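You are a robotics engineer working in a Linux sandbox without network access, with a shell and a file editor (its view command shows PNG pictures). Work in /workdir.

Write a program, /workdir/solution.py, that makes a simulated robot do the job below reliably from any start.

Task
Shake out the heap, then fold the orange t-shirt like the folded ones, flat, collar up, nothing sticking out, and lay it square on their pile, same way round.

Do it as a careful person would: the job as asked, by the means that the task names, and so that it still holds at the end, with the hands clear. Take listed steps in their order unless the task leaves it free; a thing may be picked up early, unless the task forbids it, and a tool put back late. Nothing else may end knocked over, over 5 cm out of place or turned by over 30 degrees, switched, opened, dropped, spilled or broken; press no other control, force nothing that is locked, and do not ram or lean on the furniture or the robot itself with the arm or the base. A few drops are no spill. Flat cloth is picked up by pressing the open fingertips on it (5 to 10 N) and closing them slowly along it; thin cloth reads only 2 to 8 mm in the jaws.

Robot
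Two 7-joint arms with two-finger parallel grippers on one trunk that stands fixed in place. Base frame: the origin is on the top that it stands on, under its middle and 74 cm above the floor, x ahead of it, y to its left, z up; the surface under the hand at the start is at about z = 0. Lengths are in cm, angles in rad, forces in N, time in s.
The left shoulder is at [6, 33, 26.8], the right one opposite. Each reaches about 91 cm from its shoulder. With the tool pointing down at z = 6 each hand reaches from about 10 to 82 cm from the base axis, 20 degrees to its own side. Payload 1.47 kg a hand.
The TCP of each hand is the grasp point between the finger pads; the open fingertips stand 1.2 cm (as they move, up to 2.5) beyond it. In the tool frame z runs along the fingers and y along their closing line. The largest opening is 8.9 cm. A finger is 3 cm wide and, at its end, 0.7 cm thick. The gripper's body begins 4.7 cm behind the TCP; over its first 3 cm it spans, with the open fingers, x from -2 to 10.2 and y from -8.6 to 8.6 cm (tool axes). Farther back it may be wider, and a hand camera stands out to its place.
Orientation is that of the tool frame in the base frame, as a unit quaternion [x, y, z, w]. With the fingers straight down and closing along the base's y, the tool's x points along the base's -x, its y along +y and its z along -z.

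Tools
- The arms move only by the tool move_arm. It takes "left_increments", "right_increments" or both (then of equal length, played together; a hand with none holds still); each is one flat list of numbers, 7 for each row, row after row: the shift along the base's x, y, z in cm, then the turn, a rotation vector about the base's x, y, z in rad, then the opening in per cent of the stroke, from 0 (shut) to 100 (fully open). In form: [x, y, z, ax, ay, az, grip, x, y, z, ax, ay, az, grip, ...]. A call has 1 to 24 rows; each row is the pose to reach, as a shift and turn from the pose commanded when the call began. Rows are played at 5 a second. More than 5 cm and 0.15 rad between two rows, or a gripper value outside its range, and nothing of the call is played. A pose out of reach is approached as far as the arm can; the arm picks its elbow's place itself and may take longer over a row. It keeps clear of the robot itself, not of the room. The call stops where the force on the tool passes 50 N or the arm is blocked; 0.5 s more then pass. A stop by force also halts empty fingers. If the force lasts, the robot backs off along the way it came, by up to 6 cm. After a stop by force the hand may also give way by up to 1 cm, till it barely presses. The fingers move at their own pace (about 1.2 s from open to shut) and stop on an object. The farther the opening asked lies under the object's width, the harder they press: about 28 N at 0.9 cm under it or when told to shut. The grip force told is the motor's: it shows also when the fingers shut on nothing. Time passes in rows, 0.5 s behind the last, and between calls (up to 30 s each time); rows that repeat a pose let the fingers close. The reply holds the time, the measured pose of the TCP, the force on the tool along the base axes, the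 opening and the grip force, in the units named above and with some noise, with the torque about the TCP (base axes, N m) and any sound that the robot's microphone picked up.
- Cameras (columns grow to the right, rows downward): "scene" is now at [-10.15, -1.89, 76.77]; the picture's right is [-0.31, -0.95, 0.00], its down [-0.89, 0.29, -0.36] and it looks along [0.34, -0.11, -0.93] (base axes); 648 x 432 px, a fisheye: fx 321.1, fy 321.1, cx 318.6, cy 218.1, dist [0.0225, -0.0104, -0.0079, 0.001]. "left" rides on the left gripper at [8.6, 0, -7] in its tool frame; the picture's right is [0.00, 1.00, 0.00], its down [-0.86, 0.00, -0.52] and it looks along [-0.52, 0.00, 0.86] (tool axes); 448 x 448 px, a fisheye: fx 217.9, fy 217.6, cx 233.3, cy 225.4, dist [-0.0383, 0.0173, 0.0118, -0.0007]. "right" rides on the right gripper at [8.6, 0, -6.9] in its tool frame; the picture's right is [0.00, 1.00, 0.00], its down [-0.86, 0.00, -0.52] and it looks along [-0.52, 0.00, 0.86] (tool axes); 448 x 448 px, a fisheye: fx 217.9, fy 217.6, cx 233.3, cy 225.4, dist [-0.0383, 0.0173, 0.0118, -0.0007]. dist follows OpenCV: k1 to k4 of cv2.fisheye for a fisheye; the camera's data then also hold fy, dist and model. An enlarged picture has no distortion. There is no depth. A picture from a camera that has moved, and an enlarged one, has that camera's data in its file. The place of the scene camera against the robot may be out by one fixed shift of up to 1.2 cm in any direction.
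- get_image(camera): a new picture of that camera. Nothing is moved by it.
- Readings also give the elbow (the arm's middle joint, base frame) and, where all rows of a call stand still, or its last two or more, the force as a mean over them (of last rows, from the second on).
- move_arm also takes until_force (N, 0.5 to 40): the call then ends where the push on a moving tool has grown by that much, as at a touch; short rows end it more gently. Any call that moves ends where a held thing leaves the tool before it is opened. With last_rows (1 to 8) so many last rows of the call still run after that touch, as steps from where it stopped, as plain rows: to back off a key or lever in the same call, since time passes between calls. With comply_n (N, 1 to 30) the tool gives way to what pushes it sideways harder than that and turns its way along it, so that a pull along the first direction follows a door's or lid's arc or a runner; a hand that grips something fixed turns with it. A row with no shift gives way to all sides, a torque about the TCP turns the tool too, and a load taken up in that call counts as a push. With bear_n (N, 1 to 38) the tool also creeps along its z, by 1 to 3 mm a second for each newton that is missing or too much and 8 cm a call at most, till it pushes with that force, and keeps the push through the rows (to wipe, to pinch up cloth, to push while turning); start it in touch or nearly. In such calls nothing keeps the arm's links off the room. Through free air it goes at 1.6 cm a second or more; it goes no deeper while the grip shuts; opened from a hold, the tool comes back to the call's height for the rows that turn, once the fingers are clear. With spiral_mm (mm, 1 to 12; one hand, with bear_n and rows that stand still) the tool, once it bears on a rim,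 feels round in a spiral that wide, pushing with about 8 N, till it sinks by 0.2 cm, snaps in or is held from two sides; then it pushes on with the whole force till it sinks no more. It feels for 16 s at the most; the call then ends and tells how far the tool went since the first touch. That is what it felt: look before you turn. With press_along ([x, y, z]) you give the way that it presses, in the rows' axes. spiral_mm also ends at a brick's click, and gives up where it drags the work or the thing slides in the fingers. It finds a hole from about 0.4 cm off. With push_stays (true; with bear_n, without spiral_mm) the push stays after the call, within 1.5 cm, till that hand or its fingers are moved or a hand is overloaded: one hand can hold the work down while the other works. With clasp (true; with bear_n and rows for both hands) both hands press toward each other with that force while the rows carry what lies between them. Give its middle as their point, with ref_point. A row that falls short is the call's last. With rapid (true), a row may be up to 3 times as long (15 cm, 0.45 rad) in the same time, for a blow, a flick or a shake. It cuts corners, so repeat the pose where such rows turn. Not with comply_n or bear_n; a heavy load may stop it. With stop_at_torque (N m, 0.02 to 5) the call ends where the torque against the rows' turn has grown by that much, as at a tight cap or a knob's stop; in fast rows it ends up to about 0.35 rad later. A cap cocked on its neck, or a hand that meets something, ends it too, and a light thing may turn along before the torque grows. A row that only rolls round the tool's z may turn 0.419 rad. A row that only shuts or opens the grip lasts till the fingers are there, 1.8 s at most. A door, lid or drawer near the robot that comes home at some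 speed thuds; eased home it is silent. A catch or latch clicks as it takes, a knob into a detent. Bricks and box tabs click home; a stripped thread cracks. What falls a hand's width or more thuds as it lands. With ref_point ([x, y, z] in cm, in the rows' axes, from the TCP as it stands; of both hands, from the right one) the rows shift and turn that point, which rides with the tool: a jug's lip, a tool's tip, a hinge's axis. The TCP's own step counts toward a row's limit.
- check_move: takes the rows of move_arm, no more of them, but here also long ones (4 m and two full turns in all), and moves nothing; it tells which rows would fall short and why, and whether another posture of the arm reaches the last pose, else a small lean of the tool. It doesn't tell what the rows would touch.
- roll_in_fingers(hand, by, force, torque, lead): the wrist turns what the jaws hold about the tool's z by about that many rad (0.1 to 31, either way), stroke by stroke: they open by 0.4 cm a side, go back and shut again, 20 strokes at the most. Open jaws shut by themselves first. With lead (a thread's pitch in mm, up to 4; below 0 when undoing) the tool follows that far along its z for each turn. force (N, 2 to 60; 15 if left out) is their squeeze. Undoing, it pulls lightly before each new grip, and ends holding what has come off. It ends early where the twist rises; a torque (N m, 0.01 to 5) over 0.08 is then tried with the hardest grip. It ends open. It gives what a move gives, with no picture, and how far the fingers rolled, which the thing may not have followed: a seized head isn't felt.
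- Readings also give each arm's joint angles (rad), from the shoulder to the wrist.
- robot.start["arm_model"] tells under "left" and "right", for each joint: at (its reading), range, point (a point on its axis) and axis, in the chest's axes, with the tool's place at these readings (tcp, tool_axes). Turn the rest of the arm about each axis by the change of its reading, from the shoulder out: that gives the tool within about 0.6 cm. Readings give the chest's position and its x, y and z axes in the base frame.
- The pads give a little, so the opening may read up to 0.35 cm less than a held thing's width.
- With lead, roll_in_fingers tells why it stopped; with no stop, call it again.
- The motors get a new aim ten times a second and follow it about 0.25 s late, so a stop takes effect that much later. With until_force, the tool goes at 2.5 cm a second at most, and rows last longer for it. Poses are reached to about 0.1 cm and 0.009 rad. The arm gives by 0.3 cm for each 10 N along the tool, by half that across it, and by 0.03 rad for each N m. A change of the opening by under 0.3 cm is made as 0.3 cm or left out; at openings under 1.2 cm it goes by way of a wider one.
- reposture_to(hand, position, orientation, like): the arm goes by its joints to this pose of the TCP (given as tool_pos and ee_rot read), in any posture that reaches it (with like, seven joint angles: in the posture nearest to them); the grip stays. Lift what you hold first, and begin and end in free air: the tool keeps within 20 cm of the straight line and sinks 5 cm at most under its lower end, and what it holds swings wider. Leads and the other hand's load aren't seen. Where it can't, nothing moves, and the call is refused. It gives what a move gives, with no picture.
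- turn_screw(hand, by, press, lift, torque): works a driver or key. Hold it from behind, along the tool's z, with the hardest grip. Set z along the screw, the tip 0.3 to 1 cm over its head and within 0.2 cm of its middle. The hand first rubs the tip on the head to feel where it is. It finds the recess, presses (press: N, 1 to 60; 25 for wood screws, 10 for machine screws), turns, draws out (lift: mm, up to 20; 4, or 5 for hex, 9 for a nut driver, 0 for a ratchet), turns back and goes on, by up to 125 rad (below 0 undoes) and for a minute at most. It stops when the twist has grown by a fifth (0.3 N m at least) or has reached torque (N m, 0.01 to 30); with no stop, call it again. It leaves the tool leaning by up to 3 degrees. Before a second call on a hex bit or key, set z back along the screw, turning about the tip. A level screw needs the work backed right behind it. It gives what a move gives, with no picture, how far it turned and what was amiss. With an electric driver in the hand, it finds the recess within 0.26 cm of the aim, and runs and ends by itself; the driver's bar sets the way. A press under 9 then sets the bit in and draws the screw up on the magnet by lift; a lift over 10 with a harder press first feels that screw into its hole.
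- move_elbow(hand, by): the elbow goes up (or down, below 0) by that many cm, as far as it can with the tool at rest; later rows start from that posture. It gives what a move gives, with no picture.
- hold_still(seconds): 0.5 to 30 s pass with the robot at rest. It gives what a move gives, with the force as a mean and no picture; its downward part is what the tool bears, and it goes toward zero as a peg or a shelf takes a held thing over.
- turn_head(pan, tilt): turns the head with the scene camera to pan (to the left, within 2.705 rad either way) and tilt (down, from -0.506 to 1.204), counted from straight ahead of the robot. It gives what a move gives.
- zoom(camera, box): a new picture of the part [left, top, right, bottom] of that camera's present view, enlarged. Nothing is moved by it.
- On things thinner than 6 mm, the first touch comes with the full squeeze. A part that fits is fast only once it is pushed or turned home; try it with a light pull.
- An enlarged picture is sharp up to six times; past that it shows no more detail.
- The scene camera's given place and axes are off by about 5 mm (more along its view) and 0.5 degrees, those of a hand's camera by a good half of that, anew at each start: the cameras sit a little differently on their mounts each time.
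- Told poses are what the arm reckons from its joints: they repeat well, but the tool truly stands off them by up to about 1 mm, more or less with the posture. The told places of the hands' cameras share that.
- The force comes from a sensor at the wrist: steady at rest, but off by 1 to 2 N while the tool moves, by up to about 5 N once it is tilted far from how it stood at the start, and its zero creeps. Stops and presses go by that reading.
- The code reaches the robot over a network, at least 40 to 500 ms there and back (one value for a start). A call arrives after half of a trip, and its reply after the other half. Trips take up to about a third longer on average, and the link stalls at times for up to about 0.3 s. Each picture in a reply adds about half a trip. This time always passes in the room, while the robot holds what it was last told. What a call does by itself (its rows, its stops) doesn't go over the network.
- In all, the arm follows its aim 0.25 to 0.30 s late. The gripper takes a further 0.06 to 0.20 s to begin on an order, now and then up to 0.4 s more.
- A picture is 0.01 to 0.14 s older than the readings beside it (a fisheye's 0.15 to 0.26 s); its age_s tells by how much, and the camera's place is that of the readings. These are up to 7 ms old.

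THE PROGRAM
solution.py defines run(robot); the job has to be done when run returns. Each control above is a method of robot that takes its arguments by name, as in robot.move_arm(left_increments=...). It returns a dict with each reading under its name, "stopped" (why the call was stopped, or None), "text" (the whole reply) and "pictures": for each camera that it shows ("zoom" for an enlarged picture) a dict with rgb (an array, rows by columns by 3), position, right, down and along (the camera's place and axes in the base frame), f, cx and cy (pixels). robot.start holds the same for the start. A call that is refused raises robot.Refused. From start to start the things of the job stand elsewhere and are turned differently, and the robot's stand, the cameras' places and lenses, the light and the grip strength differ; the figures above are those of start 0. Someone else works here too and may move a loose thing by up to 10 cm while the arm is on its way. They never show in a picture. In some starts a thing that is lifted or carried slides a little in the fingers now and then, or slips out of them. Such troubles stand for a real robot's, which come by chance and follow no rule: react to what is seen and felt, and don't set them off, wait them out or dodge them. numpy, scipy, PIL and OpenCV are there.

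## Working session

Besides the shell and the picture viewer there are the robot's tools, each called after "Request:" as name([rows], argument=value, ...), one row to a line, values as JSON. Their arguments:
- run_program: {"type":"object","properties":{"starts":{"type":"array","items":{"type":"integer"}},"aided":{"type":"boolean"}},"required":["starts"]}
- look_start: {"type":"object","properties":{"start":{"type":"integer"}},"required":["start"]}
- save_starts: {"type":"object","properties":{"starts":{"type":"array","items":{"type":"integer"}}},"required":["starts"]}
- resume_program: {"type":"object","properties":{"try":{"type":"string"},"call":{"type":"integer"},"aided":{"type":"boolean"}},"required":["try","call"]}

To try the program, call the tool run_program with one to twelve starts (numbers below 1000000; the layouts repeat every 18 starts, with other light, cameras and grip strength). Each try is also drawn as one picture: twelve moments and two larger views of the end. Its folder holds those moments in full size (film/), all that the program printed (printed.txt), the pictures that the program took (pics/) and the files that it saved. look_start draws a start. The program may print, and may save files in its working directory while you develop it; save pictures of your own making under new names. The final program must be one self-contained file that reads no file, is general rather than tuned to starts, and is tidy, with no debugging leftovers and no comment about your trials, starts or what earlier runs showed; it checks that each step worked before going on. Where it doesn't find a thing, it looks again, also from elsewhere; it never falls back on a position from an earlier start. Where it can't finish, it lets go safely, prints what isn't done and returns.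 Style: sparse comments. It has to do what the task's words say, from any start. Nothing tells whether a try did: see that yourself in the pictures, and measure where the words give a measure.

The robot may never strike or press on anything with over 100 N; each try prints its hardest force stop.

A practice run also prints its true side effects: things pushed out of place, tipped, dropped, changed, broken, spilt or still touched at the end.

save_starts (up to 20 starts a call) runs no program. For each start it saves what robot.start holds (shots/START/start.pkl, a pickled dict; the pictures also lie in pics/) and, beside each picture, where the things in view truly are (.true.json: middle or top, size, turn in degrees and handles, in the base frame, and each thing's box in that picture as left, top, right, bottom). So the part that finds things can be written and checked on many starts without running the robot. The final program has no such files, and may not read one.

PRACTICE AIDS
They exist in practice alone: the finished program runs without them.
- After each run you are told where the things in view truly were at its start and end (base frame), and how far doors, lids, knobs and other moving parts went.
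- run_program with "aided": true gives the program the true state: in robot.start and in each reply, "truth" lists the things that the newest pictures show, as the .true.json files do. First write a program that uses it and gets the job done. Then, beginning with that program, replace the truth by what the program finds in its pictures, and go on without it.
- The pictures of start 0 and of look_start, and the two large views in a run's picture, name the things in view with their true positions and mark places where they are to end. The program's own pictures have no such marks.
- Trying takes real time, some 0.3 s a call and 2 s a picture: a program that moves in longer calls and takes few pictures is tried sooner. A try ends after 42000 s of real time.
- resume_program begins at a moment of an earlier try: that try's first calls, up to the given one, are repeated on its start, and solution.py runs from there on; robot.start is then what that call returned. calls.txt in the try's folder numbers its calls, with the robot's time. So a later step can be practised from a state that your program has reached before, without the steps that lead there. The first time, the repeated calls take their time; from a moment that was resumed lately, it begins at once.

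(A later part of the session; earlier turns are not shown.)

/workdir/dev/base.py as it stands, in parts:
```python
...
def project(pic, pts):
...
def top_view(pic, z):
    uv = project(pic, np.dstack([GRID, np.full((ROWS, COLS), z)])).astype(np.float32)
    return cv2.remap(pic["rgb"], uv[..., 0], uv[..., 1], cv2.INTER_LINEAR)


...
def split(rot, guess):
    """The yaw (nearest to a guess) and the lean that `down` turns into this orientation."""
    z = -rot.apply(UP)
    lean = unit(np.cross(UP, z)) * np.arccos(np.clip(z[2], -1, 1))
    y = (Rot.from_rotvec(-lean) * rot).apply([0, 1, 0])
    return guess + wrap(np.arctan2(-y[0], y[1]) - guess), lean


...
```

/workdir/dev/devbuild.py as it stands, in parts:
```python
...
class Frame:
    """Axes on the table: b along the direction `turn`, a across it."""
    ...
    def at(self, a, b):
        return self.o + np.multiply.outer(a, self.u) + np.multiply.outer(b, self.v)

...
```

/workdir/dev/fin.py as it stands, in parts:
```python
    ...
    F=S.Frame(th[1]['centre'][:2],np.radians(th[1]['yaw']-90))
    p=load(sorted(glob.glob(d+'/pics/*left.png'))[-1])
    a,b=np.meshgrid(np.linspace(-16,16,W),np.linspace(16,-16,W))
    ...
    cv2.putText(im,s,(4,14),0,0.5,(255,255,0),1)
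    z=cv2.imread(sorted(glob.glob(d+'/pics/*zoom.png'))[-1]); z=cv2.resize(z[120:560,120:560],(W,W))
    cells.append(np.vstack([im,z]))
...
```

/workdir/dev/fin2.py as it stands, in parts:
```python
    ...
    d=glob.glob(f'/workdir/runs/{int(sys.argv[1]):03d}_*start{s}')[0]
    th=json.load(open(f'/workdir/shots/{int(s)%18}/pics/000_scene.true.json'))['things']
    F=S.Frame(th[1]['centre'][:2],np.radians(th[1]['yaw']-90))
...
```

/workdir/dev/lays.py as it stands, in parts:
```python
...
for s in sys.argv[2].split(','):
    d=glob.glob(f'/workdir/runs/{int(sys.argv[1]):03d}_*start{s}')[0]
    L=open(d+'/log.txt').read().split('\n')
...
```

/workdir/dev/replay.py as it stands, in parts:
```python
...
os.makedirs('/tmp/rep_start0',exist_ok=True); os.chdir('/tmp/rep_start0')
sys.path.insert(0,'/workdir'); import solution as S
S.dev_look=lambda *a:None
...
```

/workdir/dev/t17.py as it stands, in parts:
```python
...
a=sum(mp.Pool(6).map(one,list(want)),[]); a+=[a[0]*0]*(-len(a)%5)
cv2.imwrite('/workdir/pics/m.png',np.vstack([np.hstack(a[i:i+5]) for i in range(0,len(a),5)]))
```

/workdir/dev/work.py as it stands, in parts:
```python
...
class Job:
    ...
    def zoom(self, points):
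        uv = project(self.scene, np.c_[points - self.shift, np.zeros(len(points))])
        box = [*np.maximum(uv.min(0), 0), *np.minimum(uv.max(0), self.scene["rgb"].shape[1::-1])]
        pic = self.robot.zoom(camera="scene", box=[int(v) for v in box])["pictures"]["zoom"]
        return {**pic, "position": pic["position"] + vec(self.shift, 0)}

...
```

Request:
run_program(starts=[378,379,380,381,382,383,384,385,386,387,388,389], aided=false)

```text
start 378: the program ran to its end; ended at 129 s after 66 calls; force stops 0; side effects: none; picture: runs/021_start378/film.png
truly, at the start (base frame, cm): orange t-shirt middle [31.7, -3.8, 0.2], its own corners (two of the hem, then the upper outer ends) [[57.4, 14.8, 0.2], [57.9, -21.7, 0.3], [19.4, -31.5, 0.3], [18.6, 23.4, 0.3]], the middle of its top edge [9.3, -4.2, 0.2], 100% lying open; folded orange t-shirt middle [45.2, 37.6, 3.1], turned 78.0 degrees; folded orange t-shirt middle [44.5, 39.0, 1.0], turned 75.0 degrees
truly, at the end (base frame, cm): orange t-shirt middle [45.7, 37.7, 5.4], its own corners (two of the hem, then the upper outer ends) [[33.2, 36.5, 4.5], [35.5, 43.7, 5.4], [44.4, 43.0, 5.1], [45.1, 34.4, 4.8]], the middle of its top edge [34.7, 41.0, 4.3], 27% lying open; folded orange t-shirt middle [45.2, 37.6, 3.1], turned 78.0 degrees; folded orange t-shirt middle [44.5, 39.0, 1.0], turned 75.0 degrees
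The shirt lies folded on its pile.

start 379: the program ran to its end; ended at 270 s after 145 calls; force stops 0; side effects: none; picture: runs/021_start379/film.png
truly, at the start (base frame, cm): orange t-shirt middle [35.2, -22.9, 3.5], its own corners (two of the hem, then the upper outer ends) [[43.3, -23.4, 0.2], [35.4, -25.4, 0.2], [33.5, -13.2, 0.1], [41.2, -30.3, 0.4]], the middle of its top edge [27.3, -17.4, 0.1], 17% lying open; folded orange t-shirt middle [42.8, 39.5, 3.1], turned 87.0 degrees; folded orange t-shirt middle [42.0, 40.6, 1.0], turned 84.0 degrees
truly, at the end (base frame, cm): orange t-shirt middle [43.2, 40.1, 5.5], its own corners (two of the hem, then the upper outer ends) [[32.1, 37.1, 5.7], [31.2, 48.8, 6.2], [45.0, 45.8, 5.3], [41.1, 37.1, 5.7]], the middle of its top edge [33.6, 42.0, 5.8], 26% lying open; folded orange t-shirt middle [42.8, 39.5, 3.1], turned 87.0 degrees; folded orange t-shirt middle [42.0, 40.6, 1.0], turned 84.0 degrees
Looking again: the fingers missed the cloth.
The shirt lies folded on its pile.

start 380: the program ran to its end; ended at 145 s after 67 calls; force stops 0; side effects: none; picture: runs/021_start380/film.png
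truly, at the start (base frame, cm): orange t-shirt middle [37.4, -2.9, 0.2], its own corners (two of the hem, then the upper outer ends) [[64.1, 14.2, 0.2], [62.5, -22.2, 0.2], [23.5, -29.7, 0.3], [25.9, 25.1, 0.3]], the middle of its top edge [15.0, -1.9, 0.2], 100% lying open; folded orange t-shirt middle [43.9, 39.9, 3.1], turned 76.0 degrees; folded orange t-shirt middle [43.1, 41.2, 1.0], turned 74.0 degrees
truly, at the end (base frame, cm): orange t-shirt middle [44.5, 39.6, 5.4], its own corners (two of the hem, then the upper outer ends) [[31.6, 38.8, 5.6], [34.1, 47.6, 4.9], [44.3, 45.1, 5.4], [42.7, 38.7, 4.6]], the middle of its top edge [33.7, 42.7, 4.6], 28% lying open; folded orange t-shirt middle [43.9, 39.9, 3.1], turned 76.0 degrees; folded orange t-shirt middle [43.1, 41.2, 1.0], turned 74.0 degrees
The shirt lies folded on its pile.

start 381: the program ran to its end; ended at 628 s after 301 calls; force stops 0; side effects: none; picture: runs/021_start381/film.png
truly, at the start (base frame, cm): orange t-shirt middle [37.1, -2.2, 0.2], its own corners (two of the hem, then the upper outer ends) [[63.2, 15.8, 0.2], [62.9, -20.7, 0.3], [24.2, -29.5, 0.3], [24.7, 25.4, 0.3]], the middle of its top edge [14.7, -2.0, 0.2], 100% lying open; folded orange t-shirt middle [46.5, 38.9, 3.1], turned 80.0 degrees; folded orange t-shirt middle [45.7, 40.5, 1.0], turned 77.0 degrees
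truly, at the end (base frame, cm): orange t-shirt middle [46.3, 38.9, 5.4], its own corners (two of the hem, then the upper outer ends) [[34.6, 38.6, 4.1], [35.8, 46.7, 5.3], [45.8, 42.0, 4.6], [43.5, 34.8, 5.1]], the middle of its top edge [35.0, 40.3, 4.6], 29% lying open; folded orange t-shirt middle [46.5, 38.9, 3.1], turned 80.0 degrees; folded orange t-shirt middle [45.7, 40.5, 1.0], turned 77.0 degrees
The shirt lies folded on its pile.

start 382: the program ran to its end; ended at 564 s after 262 calls; force stops 0; side effects: none; picture: runs/021_start382/film.png
truly, at the start (base frame, cm): orange t-shirt middle [30.2, -17.9, 3.5], its own corners (two of the hem, then the upper outer ends) [[38.3, -18.4, 0.2], [30.4, -20.3, 0.2], [28.5, -8.2, 0.1], [36.2, -25.3, 0.4]], the middle of its top edge [22.3, -12.4, 0.1], 17% lying open; folded orange t-shirt middle [37.2, 43.6, 3.1], turned 89.0 degrees; folded orange t-shirt middle [36.3, 44.5, 1.0], turned 86.0 degrees
truly, at the end (base frame, cm): orange t-shirt middle [37.9, 43.2, 5.3], its own corners (two of the hem, then the upper outer ends) [[25.8, 38.1, 4.9], [27.5, 47.3, 4.5], [34.6, 45.1, 4.6], [37.6, 40.0, 4.6]], the middle of its top edge [27.0, 42.8, 4.6], 27% lying open; folded orange t-shirt middle [37.2, 43.6, 3.1], turned 89.0 degrees; folded orange t-shirt middle [36.3, 44.5, 1.0], turned 86.0 degrees
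The shirt lies folded on its pile.

start 383: the program ran to its end; ended at 458 s after 204 calls; force stops 0; side effects: none; picture: runs/021_start383/film.png
truly, at the start (base frame, cm): orange t-shirt middle [35.3, -2.4, 0.2], its own corners (two of the hem, then the upper outer ends) [[61.1, 16.0, 0.2], [61.4, -20.5, 0.3], [22.8, -29.9, 0.3], [22.4, 24.9, 0.3]], the middle of its top edge [12.9, -2.6, 0.2], 100% lying open; folded orange t-shirt middle [47.3, 39.7, 3.1], turned 93.0 degrees; folded orange t-shirt middle [46.2, 40.2, 1.0], turned 91.0 degrees
truly, at the end (base frame, cm): orange t-shirt middle [47.4, 39.7, 5.4], its own corners (two of the hem, then the upper outer ends) [[36.7, 36.0, 4.7], [37.5, 41.6, 4.8], [46.3, 47.3, 5.0], [46.2, 34.5, 5.0]], the middle of its top edge [36.0, 40.9, 4.3], 27% lying open; folded orange t-shirt middle [47.3, 39.7, 3.1], turned 93.0 degrees; folded orange t-shirt middle [46.2, 40.2, 1.0], turned 91.0 degrees
The shirt lies folded on its pile.

start 384: the program ran to its end; ended at 228 s after 121 calls; force stops 0; side effects: none; picture: runs/021_start384/film.png
truly, at the start (base frame, cm): orange t-shirt middle [40.2, -32.9, 3.5], its own corners (two of the hem, then the upper outer ends) [[48.3, -33.4, 0.2], [40.4, -35.4, 0.2], [38.5, -23.2, 0.1], [46.2, -40.3, 0.4]], the middle of its top edge [32.3, -27.4, 0.1], 17% lying open; folded orange t-shirt middle [46.7, 29.0, 3.1], turned 93.0 degrees; folded orange t-shirt middle [45.6, 29.6, 1.0], turned 90.0 degrees
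truly, at the end (base frame, cm): orange t-shirt middle [47.6, 28.9, 5.4], its own corners (two of the hem, then the upper outer ends) [[36.7, 27.5, 5.7], [36.8, 34.8, 5.2], [47.9, 27.2, 6.7], [46.1, 24.5, 5.9]], the middle of its top edge [35.7, 27.7, 6.4], 28% lying open; folded orange t-shirt middle [46.3, 29.6, 3.1], turned 95.0 degrees; folded orange t-shirt middle [45.3, 29.8, 1.0], turned 91.0 degrees
The shirt lies folded on its pile.

start 385: the program ran to its end; ended at 140 s after 65 calls; force stops 0; side effects: none; picture: runs/021_start385/film.png
truly, at the start (base frame, cm): orange t-shirt middle [36.7, -4.5, 0.2], its own corners (two of the hem, then the upper outer ends) [[60.9, 16.1, 0.2], [64.2, -20.3, 0.3], [26.6, -33.0, 0.3], [21.5, 21.7, 0.3]], the middle of its top edge [14.4, -6.6, 0.2], 100% lying open; folded orange t-shirt middle [45.3, 38.7, 3.1], turned 100.0 degrees; folded orange t-shirt middle [44.0, 38.6, 1.0], turned 97.0 degrees
truly, at the end (base frame, cm): orange t-shirt middle [45.6, 38.9, 5.4], its own corners (two of the hem, then the upper outer ends) [[34.7, 33.8, 4.7], [34.6, 41.2, 5.6], [42.1, 42.1, 5.3], [44.3, 43.7, 5.5]], the middle of its top edge [33.5, 38.3, 4.3], 27% lying open; folded orange t-shirt middle [45.3, 38.7, 3.1], turned 100.0 degrees; folded orange t-shirt middle [44.0, 38.6, 1.0], turned 97.0 degrees
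The shirt lies folded on its pile.

start 386: the program ran to its end; ended at 130 s after 66 calls; force stops 0; side effects: none; picture: runs/021_start386/film.png
truly, at the start (base frame, cm): orange t-shirt middle [32.5, -5.9, 0.2], its own corners (two of the hem, then the upper outer ends) [[59.8, 10.3, 0.2], [57.0, -26.1, 0.3], [17.8, -32.4, 0.3], [21.9, 22.4, 0.3]], the middle of its top edge [10.2, -4.3, 0.2], 100% lying open; folded orange t-shirt middle [42.0, 38.6, 3.1], turned 90.0 degrees; folded orange t-shirt middle [41.1, 39.5, 1.0], turned 87.0 degrees
truly, at the end (base frame, cm): orange t-shirt middle [43.0, 38.2, 5.3], its own corners (two of the hem, then the upper outer ends) [[30.5, 34.1, 5.0], [32.2, 42.5, 5.3], [38.8, 43.0, 5.5], [42.8, 42.7, 6.4]], the middle of its top edge [31.9, 37.2, 4.9], 27% lying open; folded orange t-shirt middle [42.0, 38.6, 3.1], turned 90.0 degrees; folded orange t-shirt middle [41.1, 39.5, 1.0], turned 87.0 degrees
The shirt lies folded on its pile.

start 387: the program ran to its end; ended at 158 s after 67 calls; force stops 0; side effects: none; picture: runs/021_start387/film.png
truly, at the start (base frame, cm): orange t-shirt middle [36.0, -4.8, 0.2], its own corners (two of the hem, then the upper outer ends) [[63.0, 11.9, 0.2], [60.9, -24.5, 0.3], [21.7, -31.4, 0.3], [24.9, 23.4, 0.3]], the middle of its top edge [13.6, -3.5, 0.2], 100% lying open; folded orange t-shirt middle [46.0, 38.7, 3.1], turned 73.0 degrees; folded orange t-shirt middle [45.3, 39.8, 1.0], turned 71.0 degrees
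truly, at the end (base frame, cm): orange t-shirt middle [46.4, 38.1, 5.3], its own corners (two of the hem, then the upper outer ends) [[34.1, 38.3, 5.4], [36.5, 46.3, 5.5], [42.9, 40.4, 4.7], [47.0, 42.5, 5.4]], the middle of its top edge [35.3, 41.4, 4.6], 28% lying open; folded orange t-shirt middle [46.0, 38.7, 3.1], turned 73.0 degrees; folded orange t-shirt middle [45.3, 39.8, 1.0], turned 71.0 degrees
The shirt lies folded on its pile.

start 388: the program ran to its end; ended at 206 s after 107 calls; force stops 0; side effects: none; picture: runs/021_start388/film.png
truly, at the start (base frame, cm): orange t-shirt middle [36.8, -26.2, 3.5], its own corners (two of the hem, then the upper outer ends) [[28.7, -25.6, 0.2], [36.6, -23.7, 0.2], [38.5, -35.8, 0.1], [30.8, -18.7, 0.4]], the middle of its top edge [44.7, -31.6, 0.1], 16% lying open; folded orange t-shirt middle [39.2, 34.9, 3.1], turned 87.0 degrees; folded orange t-shirt middle [38.3, 36.0, 1.0], turned 85.0 degrees
truly, at the end (base frame, cm): orange t-shirt middle [39.8, 35.1, 5.5], its own corners (two of the hem, then the upper outer ends) [[27.4, 31.8, 6.6], [30.6, 41.2, 5.9], [39.1, 40.1, 5.6], [40.3, 33.1, 5.5]], the middle of its top edge [29.0, 34.2, 5.3], 26% lying open; folded orange t-shirt middle [39.2, 34.9, 3.1], turned 87.0 degrees; folded orange t-shirt middle [38.3, 36.0, 1.0], turned 85.0 degrees
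The shirt lies folded on its pile.

start 389: the program ran to its end; ended at 156 s after 66 calls; force stops 0; side effects: none; picture: runs/021_start389/film.png
truly, at the start (base frame, cm): orange t-shirt middle [37.5, -4.9, 0.2], its own corners (two of the hem, then the upper outer ends) [[63.7, 13.1, 0.2], [63.3, -23.4, 0.3], [24.5, -32.2, 0.3], [25.1, 22.7, 0.3]], the middle of its top edge [15.1, -4.7, 0.2], 100% lying open; folded orange t-shirt middle [47.6, 37.0, 3.1], turned 89.0 degrees; folded orange t-shirt middle [46.7, 37.9, 1.0], turned 87.0 degrees
truly, at the end (base frame, cm): orange t-shirt middle [48.6, 38.0, 5.5], its own corners (two of the hem, then the upper outer ends) [[36.9, 36.1, 5.3], [38.7, 41.3, 5.6], [47.6, 42.5, 5.5], [49.1, 42.9, 6.2]], the middle of its top edge [36.6, 39.8, 4.3], 27% lying open; folded orange t-shirt middle [47.6, 37.0, 3.1], turned 89.0 degrees; folded orange t-shirt middle [46.7, 37.9, 1.0], turned 87.0 degrees
The shirt lies folded on its pile.
```

```bash
cd /workdir && cat > dev/fin3.py <<'E'
"""fin3.py ROUND starts [W]: last hand picture of the stack (top view) with the pile's true box"""
import sys,json,glob,cv2,numpy as np
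sys.path.insert(0,'/workdir'); import solution as S
def load(f):
    p=json.load(open(f[:-4]+'.json')); p['rgb']=cv2.imread(f)[...,::-1].copy(); return p
cells=[]; W=int(sys.argv[3]) if len(sys.argv)>3 else 480
for s in sys.argv[2].split(','):
    s,_,n=s.partition(':')
    d=glob.glob(f'/workdir/runs/{int(sys.argv[1]):03d}_*start{s}')[0]
    th=json.load(open(f'/workdir/shots/{int(s)%18}/pics/000_scene.true.json'))['things']
    F=S.Frame(th[1]['centre'][:2],np.radians(th[1]['yaw']-90))
    p=load(f'{d}/pics/{n}_left.png' if n else sorted(glob.glob(d+'/pics/*left.png'))[-1])
    a,b=np.meshgrid(np.linspace(-17,17,W),np.linspace(17,-17,W))
    uv=S.project(p,np.dstack([F.at(a,b),np.full(a.shape,5.6)])).astype(np.float32)
    im=cv2.remap(p['rgb'],uv[...,0],uv[...,1],cv2.INTER_CUBIC)[...,::-1].copy()
    px=lambda ab:np.int32((np.array(ab)*[1,-1]+17)*W/34)
    cv2.rectangle(im,px((-10.75,-12.2)),px((10.75,12.2)),(0,255,0),1)
    cv2.rectangle(im,px((-8.25,-9.7)),px((8.25,9.7)),(255,200,0),1); cv2.rectangle(im,px((-13.25,-14.7)),px((13.25,14.7)),(255,200,0),1)
    cv2.putText(im,s+n,(4,14),0,0.5,(255,255,0),1); cells.append(im)
n=min(len(cells),2000//W); cells+=[cells[0]*0]*(-len(cells)%n)
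cv2.imwrite('/workdir/pics/m.png',np.vstack([np.hstack(cells[i:i+n]) for i in range(0,len(cells),n)]))
E
python3 dev/fin3.py 21 378,379,380,381,382,383,384,385,386,387,388,389 480; head -5 runs/021_start381/calls.txt | cut -c1-300; cat dev/replay.py
```

```text
1 3.3 s reposture_to
2 6.5 s reposture_to
3 7.7 s turn_head
4 7.9 s get_image
5 8.4 s zoom
"""Rebuilds a Job at each look of a recorded try."""
import sys,json,glob,cv2,re,ast,os,numpy as np
os.makedirs('/tmp/rep_start0',exist_ok=True); os.chdir('/tmp/rep_start0')
sys.path.insert(0,'/workdir'); import solution as S
S.dev_look=lambda *a:None
LINES=[]
S.log=lambda *a:LINES.append(' '.join(map(str,a)))
def load(f):
    p=json.load(open(f[:-4]+'.json')); p['rgb']=cv2.imread(f)[...,::-1].copy(); return p
def looks(rnd,s):
    d=glob.glob(f'/workdir/runs/{rnd:03d}_*start{s}')[0]
    files=[f for f in sorted(glob.glob(d+'/pics/*.png')) if '/000_' not in f]; k=0; seq=[]
    for l in open(d+'/log.txt'):
        if l[0]=='#' and re.search(r':(get_image|zoom) ',l): seq.append(('pic',files[k])); k+=1
        elif l[0]=='#': seq.append(('move',None))
        elif l.startswith('look '): seq.append(('look',l))
    pics=[f for t,f in seq if t=='pic']
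    import pickle
    st=pickle.load(open(f'/workdir/shots/{s%18}/start.pkl','rb'))
    q=[]; hp=pics[2:4]
    class R:
        start=st
        def zoom(self,**k): return {'pictures':{'zoom':load(q.pop(0))}}
        def get_image(self,camera): return {'pictures':{camera:load(hp.pop(0))}}
    J=S.Job(R()); J.scene=load(pics[0]); J.set_table(); q.append(pics[1])
    J.from_above=lambda pts:[J.hand_picture('left') for p in pts]
    assert J.find_pile(),'no pile'; n=0
    J.find_pile=lambda:LINES.append('PILE MOVED') and False
    J.hp,J.seq=hp,seq
    for i,(t,l) in enumerate(seq):
        if t=='look':
            n+=1; q[:]=[seq[i-1][1]]; J.look(); q[:]=[seq[i+1][1] if i+1<len(seq) and seq[i+1][0]=='pic' and 'zoom' in seq[i+1][1] else seq[i-1][1]]*3
            J.pic={**load(seq[i-1][1])}; J.pic['position']=np.array(J.pic['position'])+S.vec(J.shift,0); J.i=i
            m=re.search(r'\{.*\}',l)
            yield n,J,ast.literal_eval(m[0]) if m else None
```

View /workdir/pics/m.png

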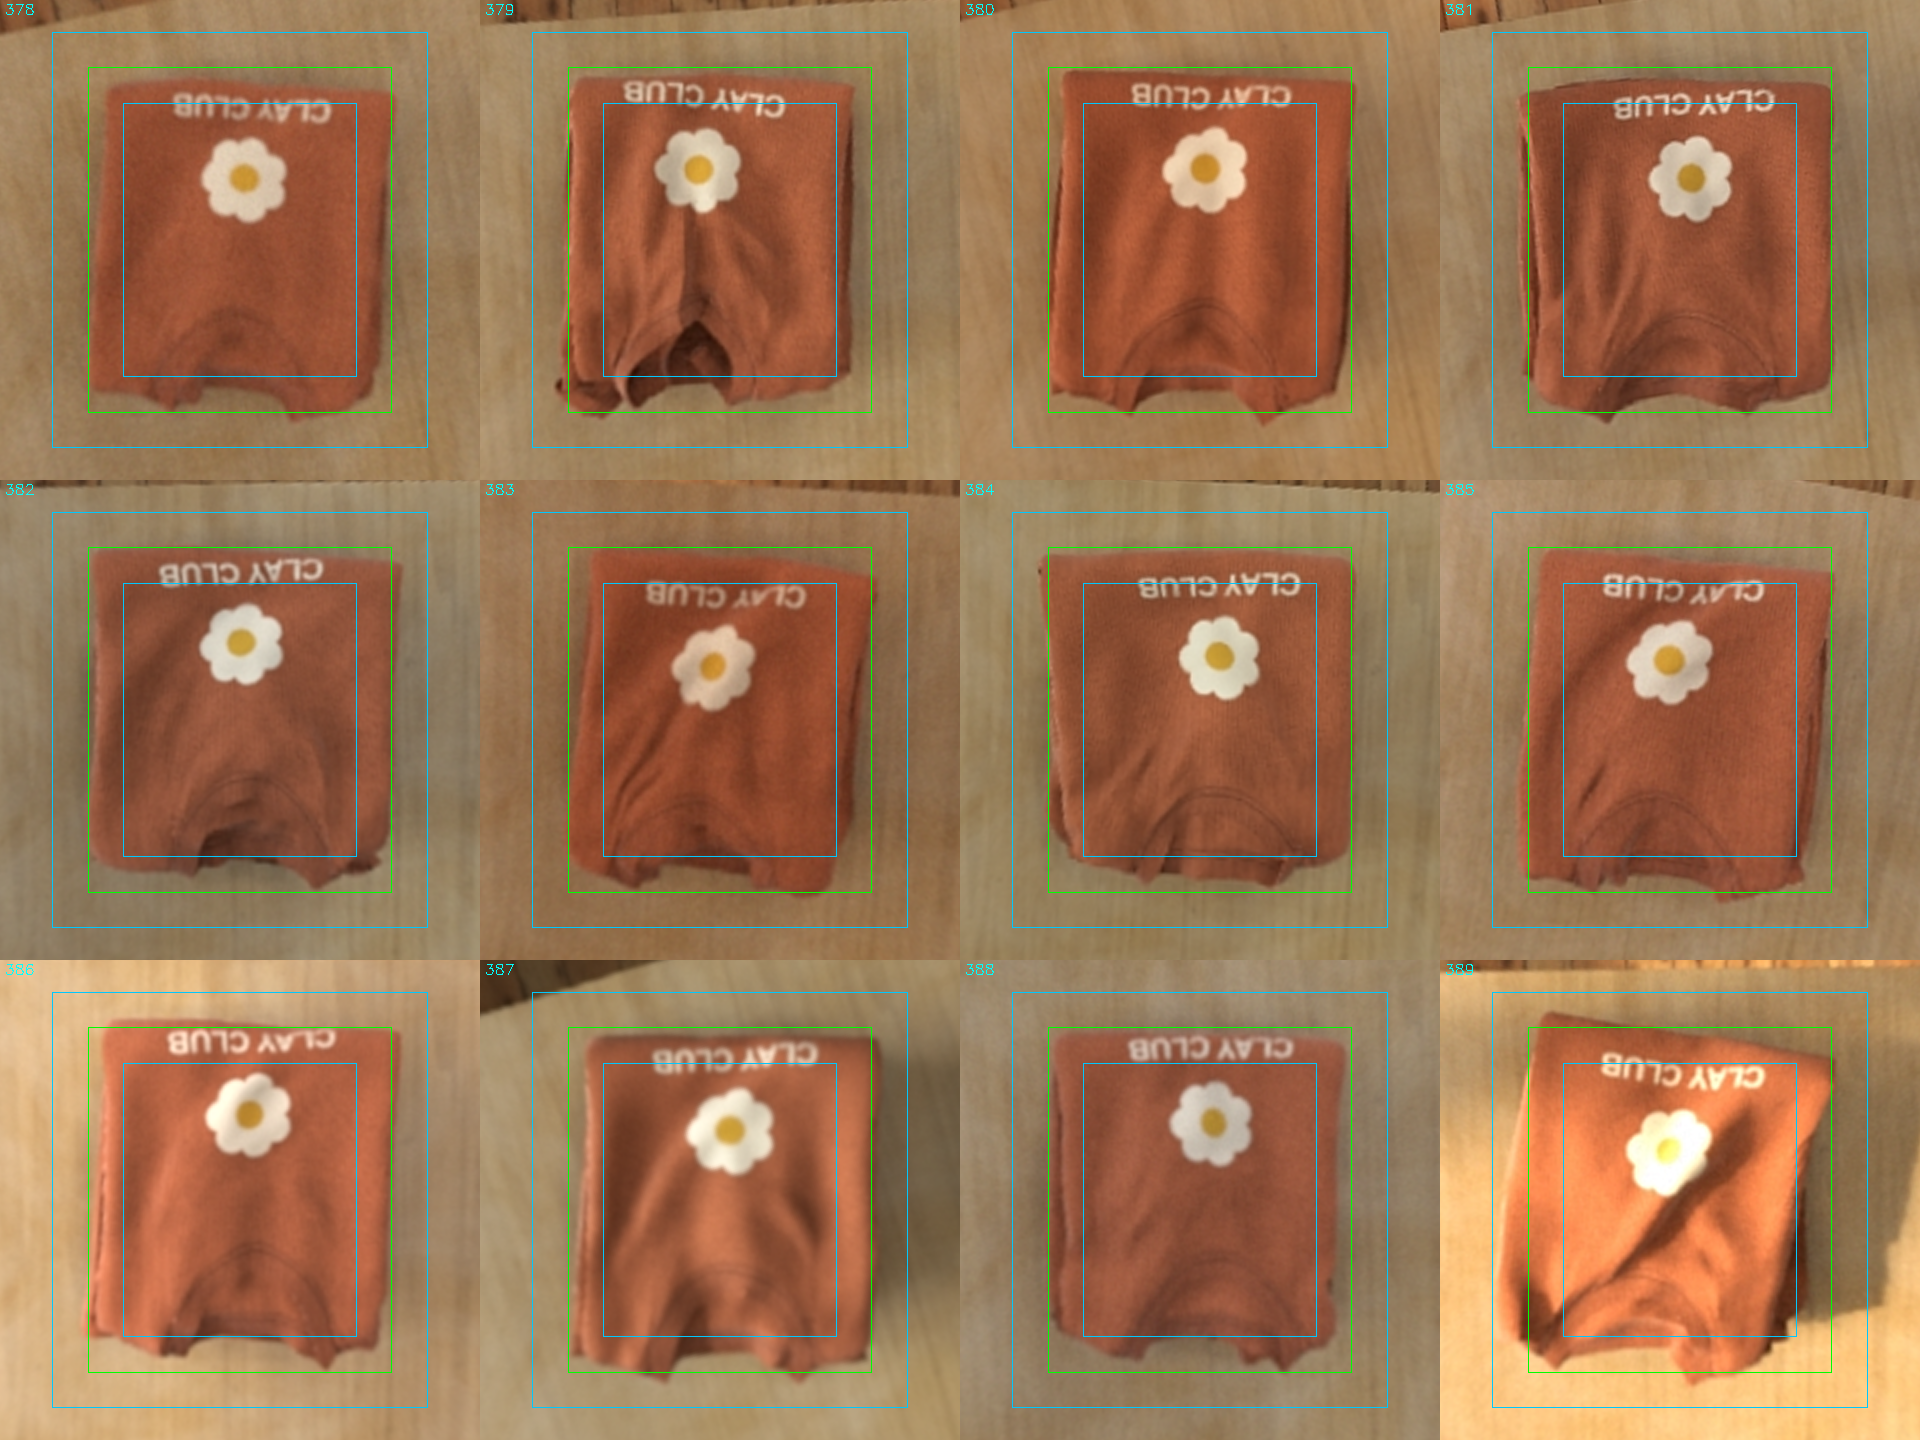

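```bash
cd /workdir && cat > dev/sheet.py <<'E'
"""sheet.py ROUND start first count [cols] : top views of a try's zoom pictures"""
import sys,json,glob,cv2,numpy as np
sys.path.insert(0,'/workdir'); import solution as S
def load(f):
    p=json.load(open(f[:-4]+'.json')); p['rgb']=cv2.imread(f)[...,::-1].copy(); return p
cells=[]
for spec in sys.argv[2].split(','):
    s,a,n=spec.split(':')
    d=glob.glob(f'/workdir/runs/{int(sys.argv[1]):03d}_*start{s}')[0]
    for f in sorted(glob.glob(d+'/pics/*zoom.png'))[int(a):][:int(n)]:
        im=S.top_view(load(f),0.4)[40:390,70:570,::-1].copy(); cv2.putText(im,s+' '+f.split('/')[-1][:3],(4,16),0,0.6,(255,255,0),2); cells.append(im)
n=4; cells+=[cells[0]*0]*(-len(cells)%n)
cv2.imwrite('/workdir/pics/m.png',np.vstack([np.hstack(cells[i:i+n]) for i in range(0,len(cells),n)]))
E
for s in 381 383 389 384 379; do ls runs/021_start$s/pics/*.png | xargs -n1 basename | sed 's/.png//' | tr '\n' ' ' | cut -c1-700; echo; done; python3 dev/sheet.py 21 381:1:6,383:1:6,389:1:5
```

```text
000_left 000_right 000_scene 005_scene 006_zoom 008_left 010_left 013_zoom 016_left 017_right 027_zoom 029_right 030_left 038_zoom 041_left 042_right 051_zoom 053_right 062_zoom 065_left 066_right 085_left 087_zoom 089_left 098_zoom 103_zoom 104_zoom 106_right 112_zoom 117_zoom 118_zoom 120_left 121_right 129_zoom 133_zoom 134_zoom 137_left 138_right 145_zoom 150_zoom 151_zoom 153_left 154_right 161_zoom 166_zoom 167_zoom 169_left 170_right 177_zoom 181_zoom 182_zoom 185_left 186_right 193_zoom 197_zoom 198_zoom 200_right 206_zoom 210_zoom 211_zoom 214_left 215_right 221_zoom 226_zoom 227_zoom 229_left 230_right 237_zoom 241_zoom 242_zoom 244_left 245_right 252_zoom 256_zoom 257_zoom 259_lef

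000_left 000_right 000_scene 005_scene 006_zoom 008_left 010_left 013_zoom 016_left 017_right 025_zoom 028_right 029_left 039_zoom 041_left 042_right 051_zoom 053_right 063_zoom 066_left 067_right 087_left 089_zoom 091_left 100_zoom 105_zoom 106_zoom 108_right 114_zoom 119_zoom 120_zoom 122_left 123_right 130_zoom 135_zoom 136_zoom 138_left 139_right 146_zoom 151_zoom 152_zoom 154_left 155_right 162_zoom 167_zoom 168_zoom 170_left 171_right 178_zoom 183_zoom 185_right 186_left 193_zoom 195_left 196_right 202_zoom 205_left 206_right 215_zoom 217_right 223_zoom 226_left 227_right 242_left 

000_left 000_right 000_scene 005_scene 006_zoom 008_left 010_left 013_zoom 016_left 017_right 025_zoom 028_right 029_left 037_zoom 040_left 041_right 050_zoom 052_right 062_zoom 064_left 065_right 085_left 

000_left 000_right 000_scene 005_scene 006_zoom 008_left 010_left 013_zoom 014_zoom 016_right 024_zoom 029_zoom 030_zoom 032_left 033_right 042_zoom 047_zoom 048_zoom 051_left 052_right 060_zoom 067_zoom 068_zoom 071_left 072_right 079_zoom 084_zoom 087_left 088_right 095_zoom 098_right 099_left 106_zoom 109_left 110_right 120_zoom 122_right 129_zoom 131_left 132_right 149_left 

000_left 000_right 000_scene 005_scene 006_zoom 008_left 010_left 013_zoom 014_zoom 016_right 023_zoom 028_zoom 029_zoom 032_left 033_right 039_zoom 040_zoom 043_left 044_right 052_zoom 057_zoom 058_zoom 061_left 062_right 070_zoom 076_zoom 077_zoom 079_left 080_right 088_zoom 093_zoom 094_zoom 097_left 098_right 106_zoom 111_zoom 113_right 114_left 124_zoom 126_left 127_right 135_zoom 137_left 138_right 147_zoom 150_right 156_zoom 159_left 160_right 176_left 
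```

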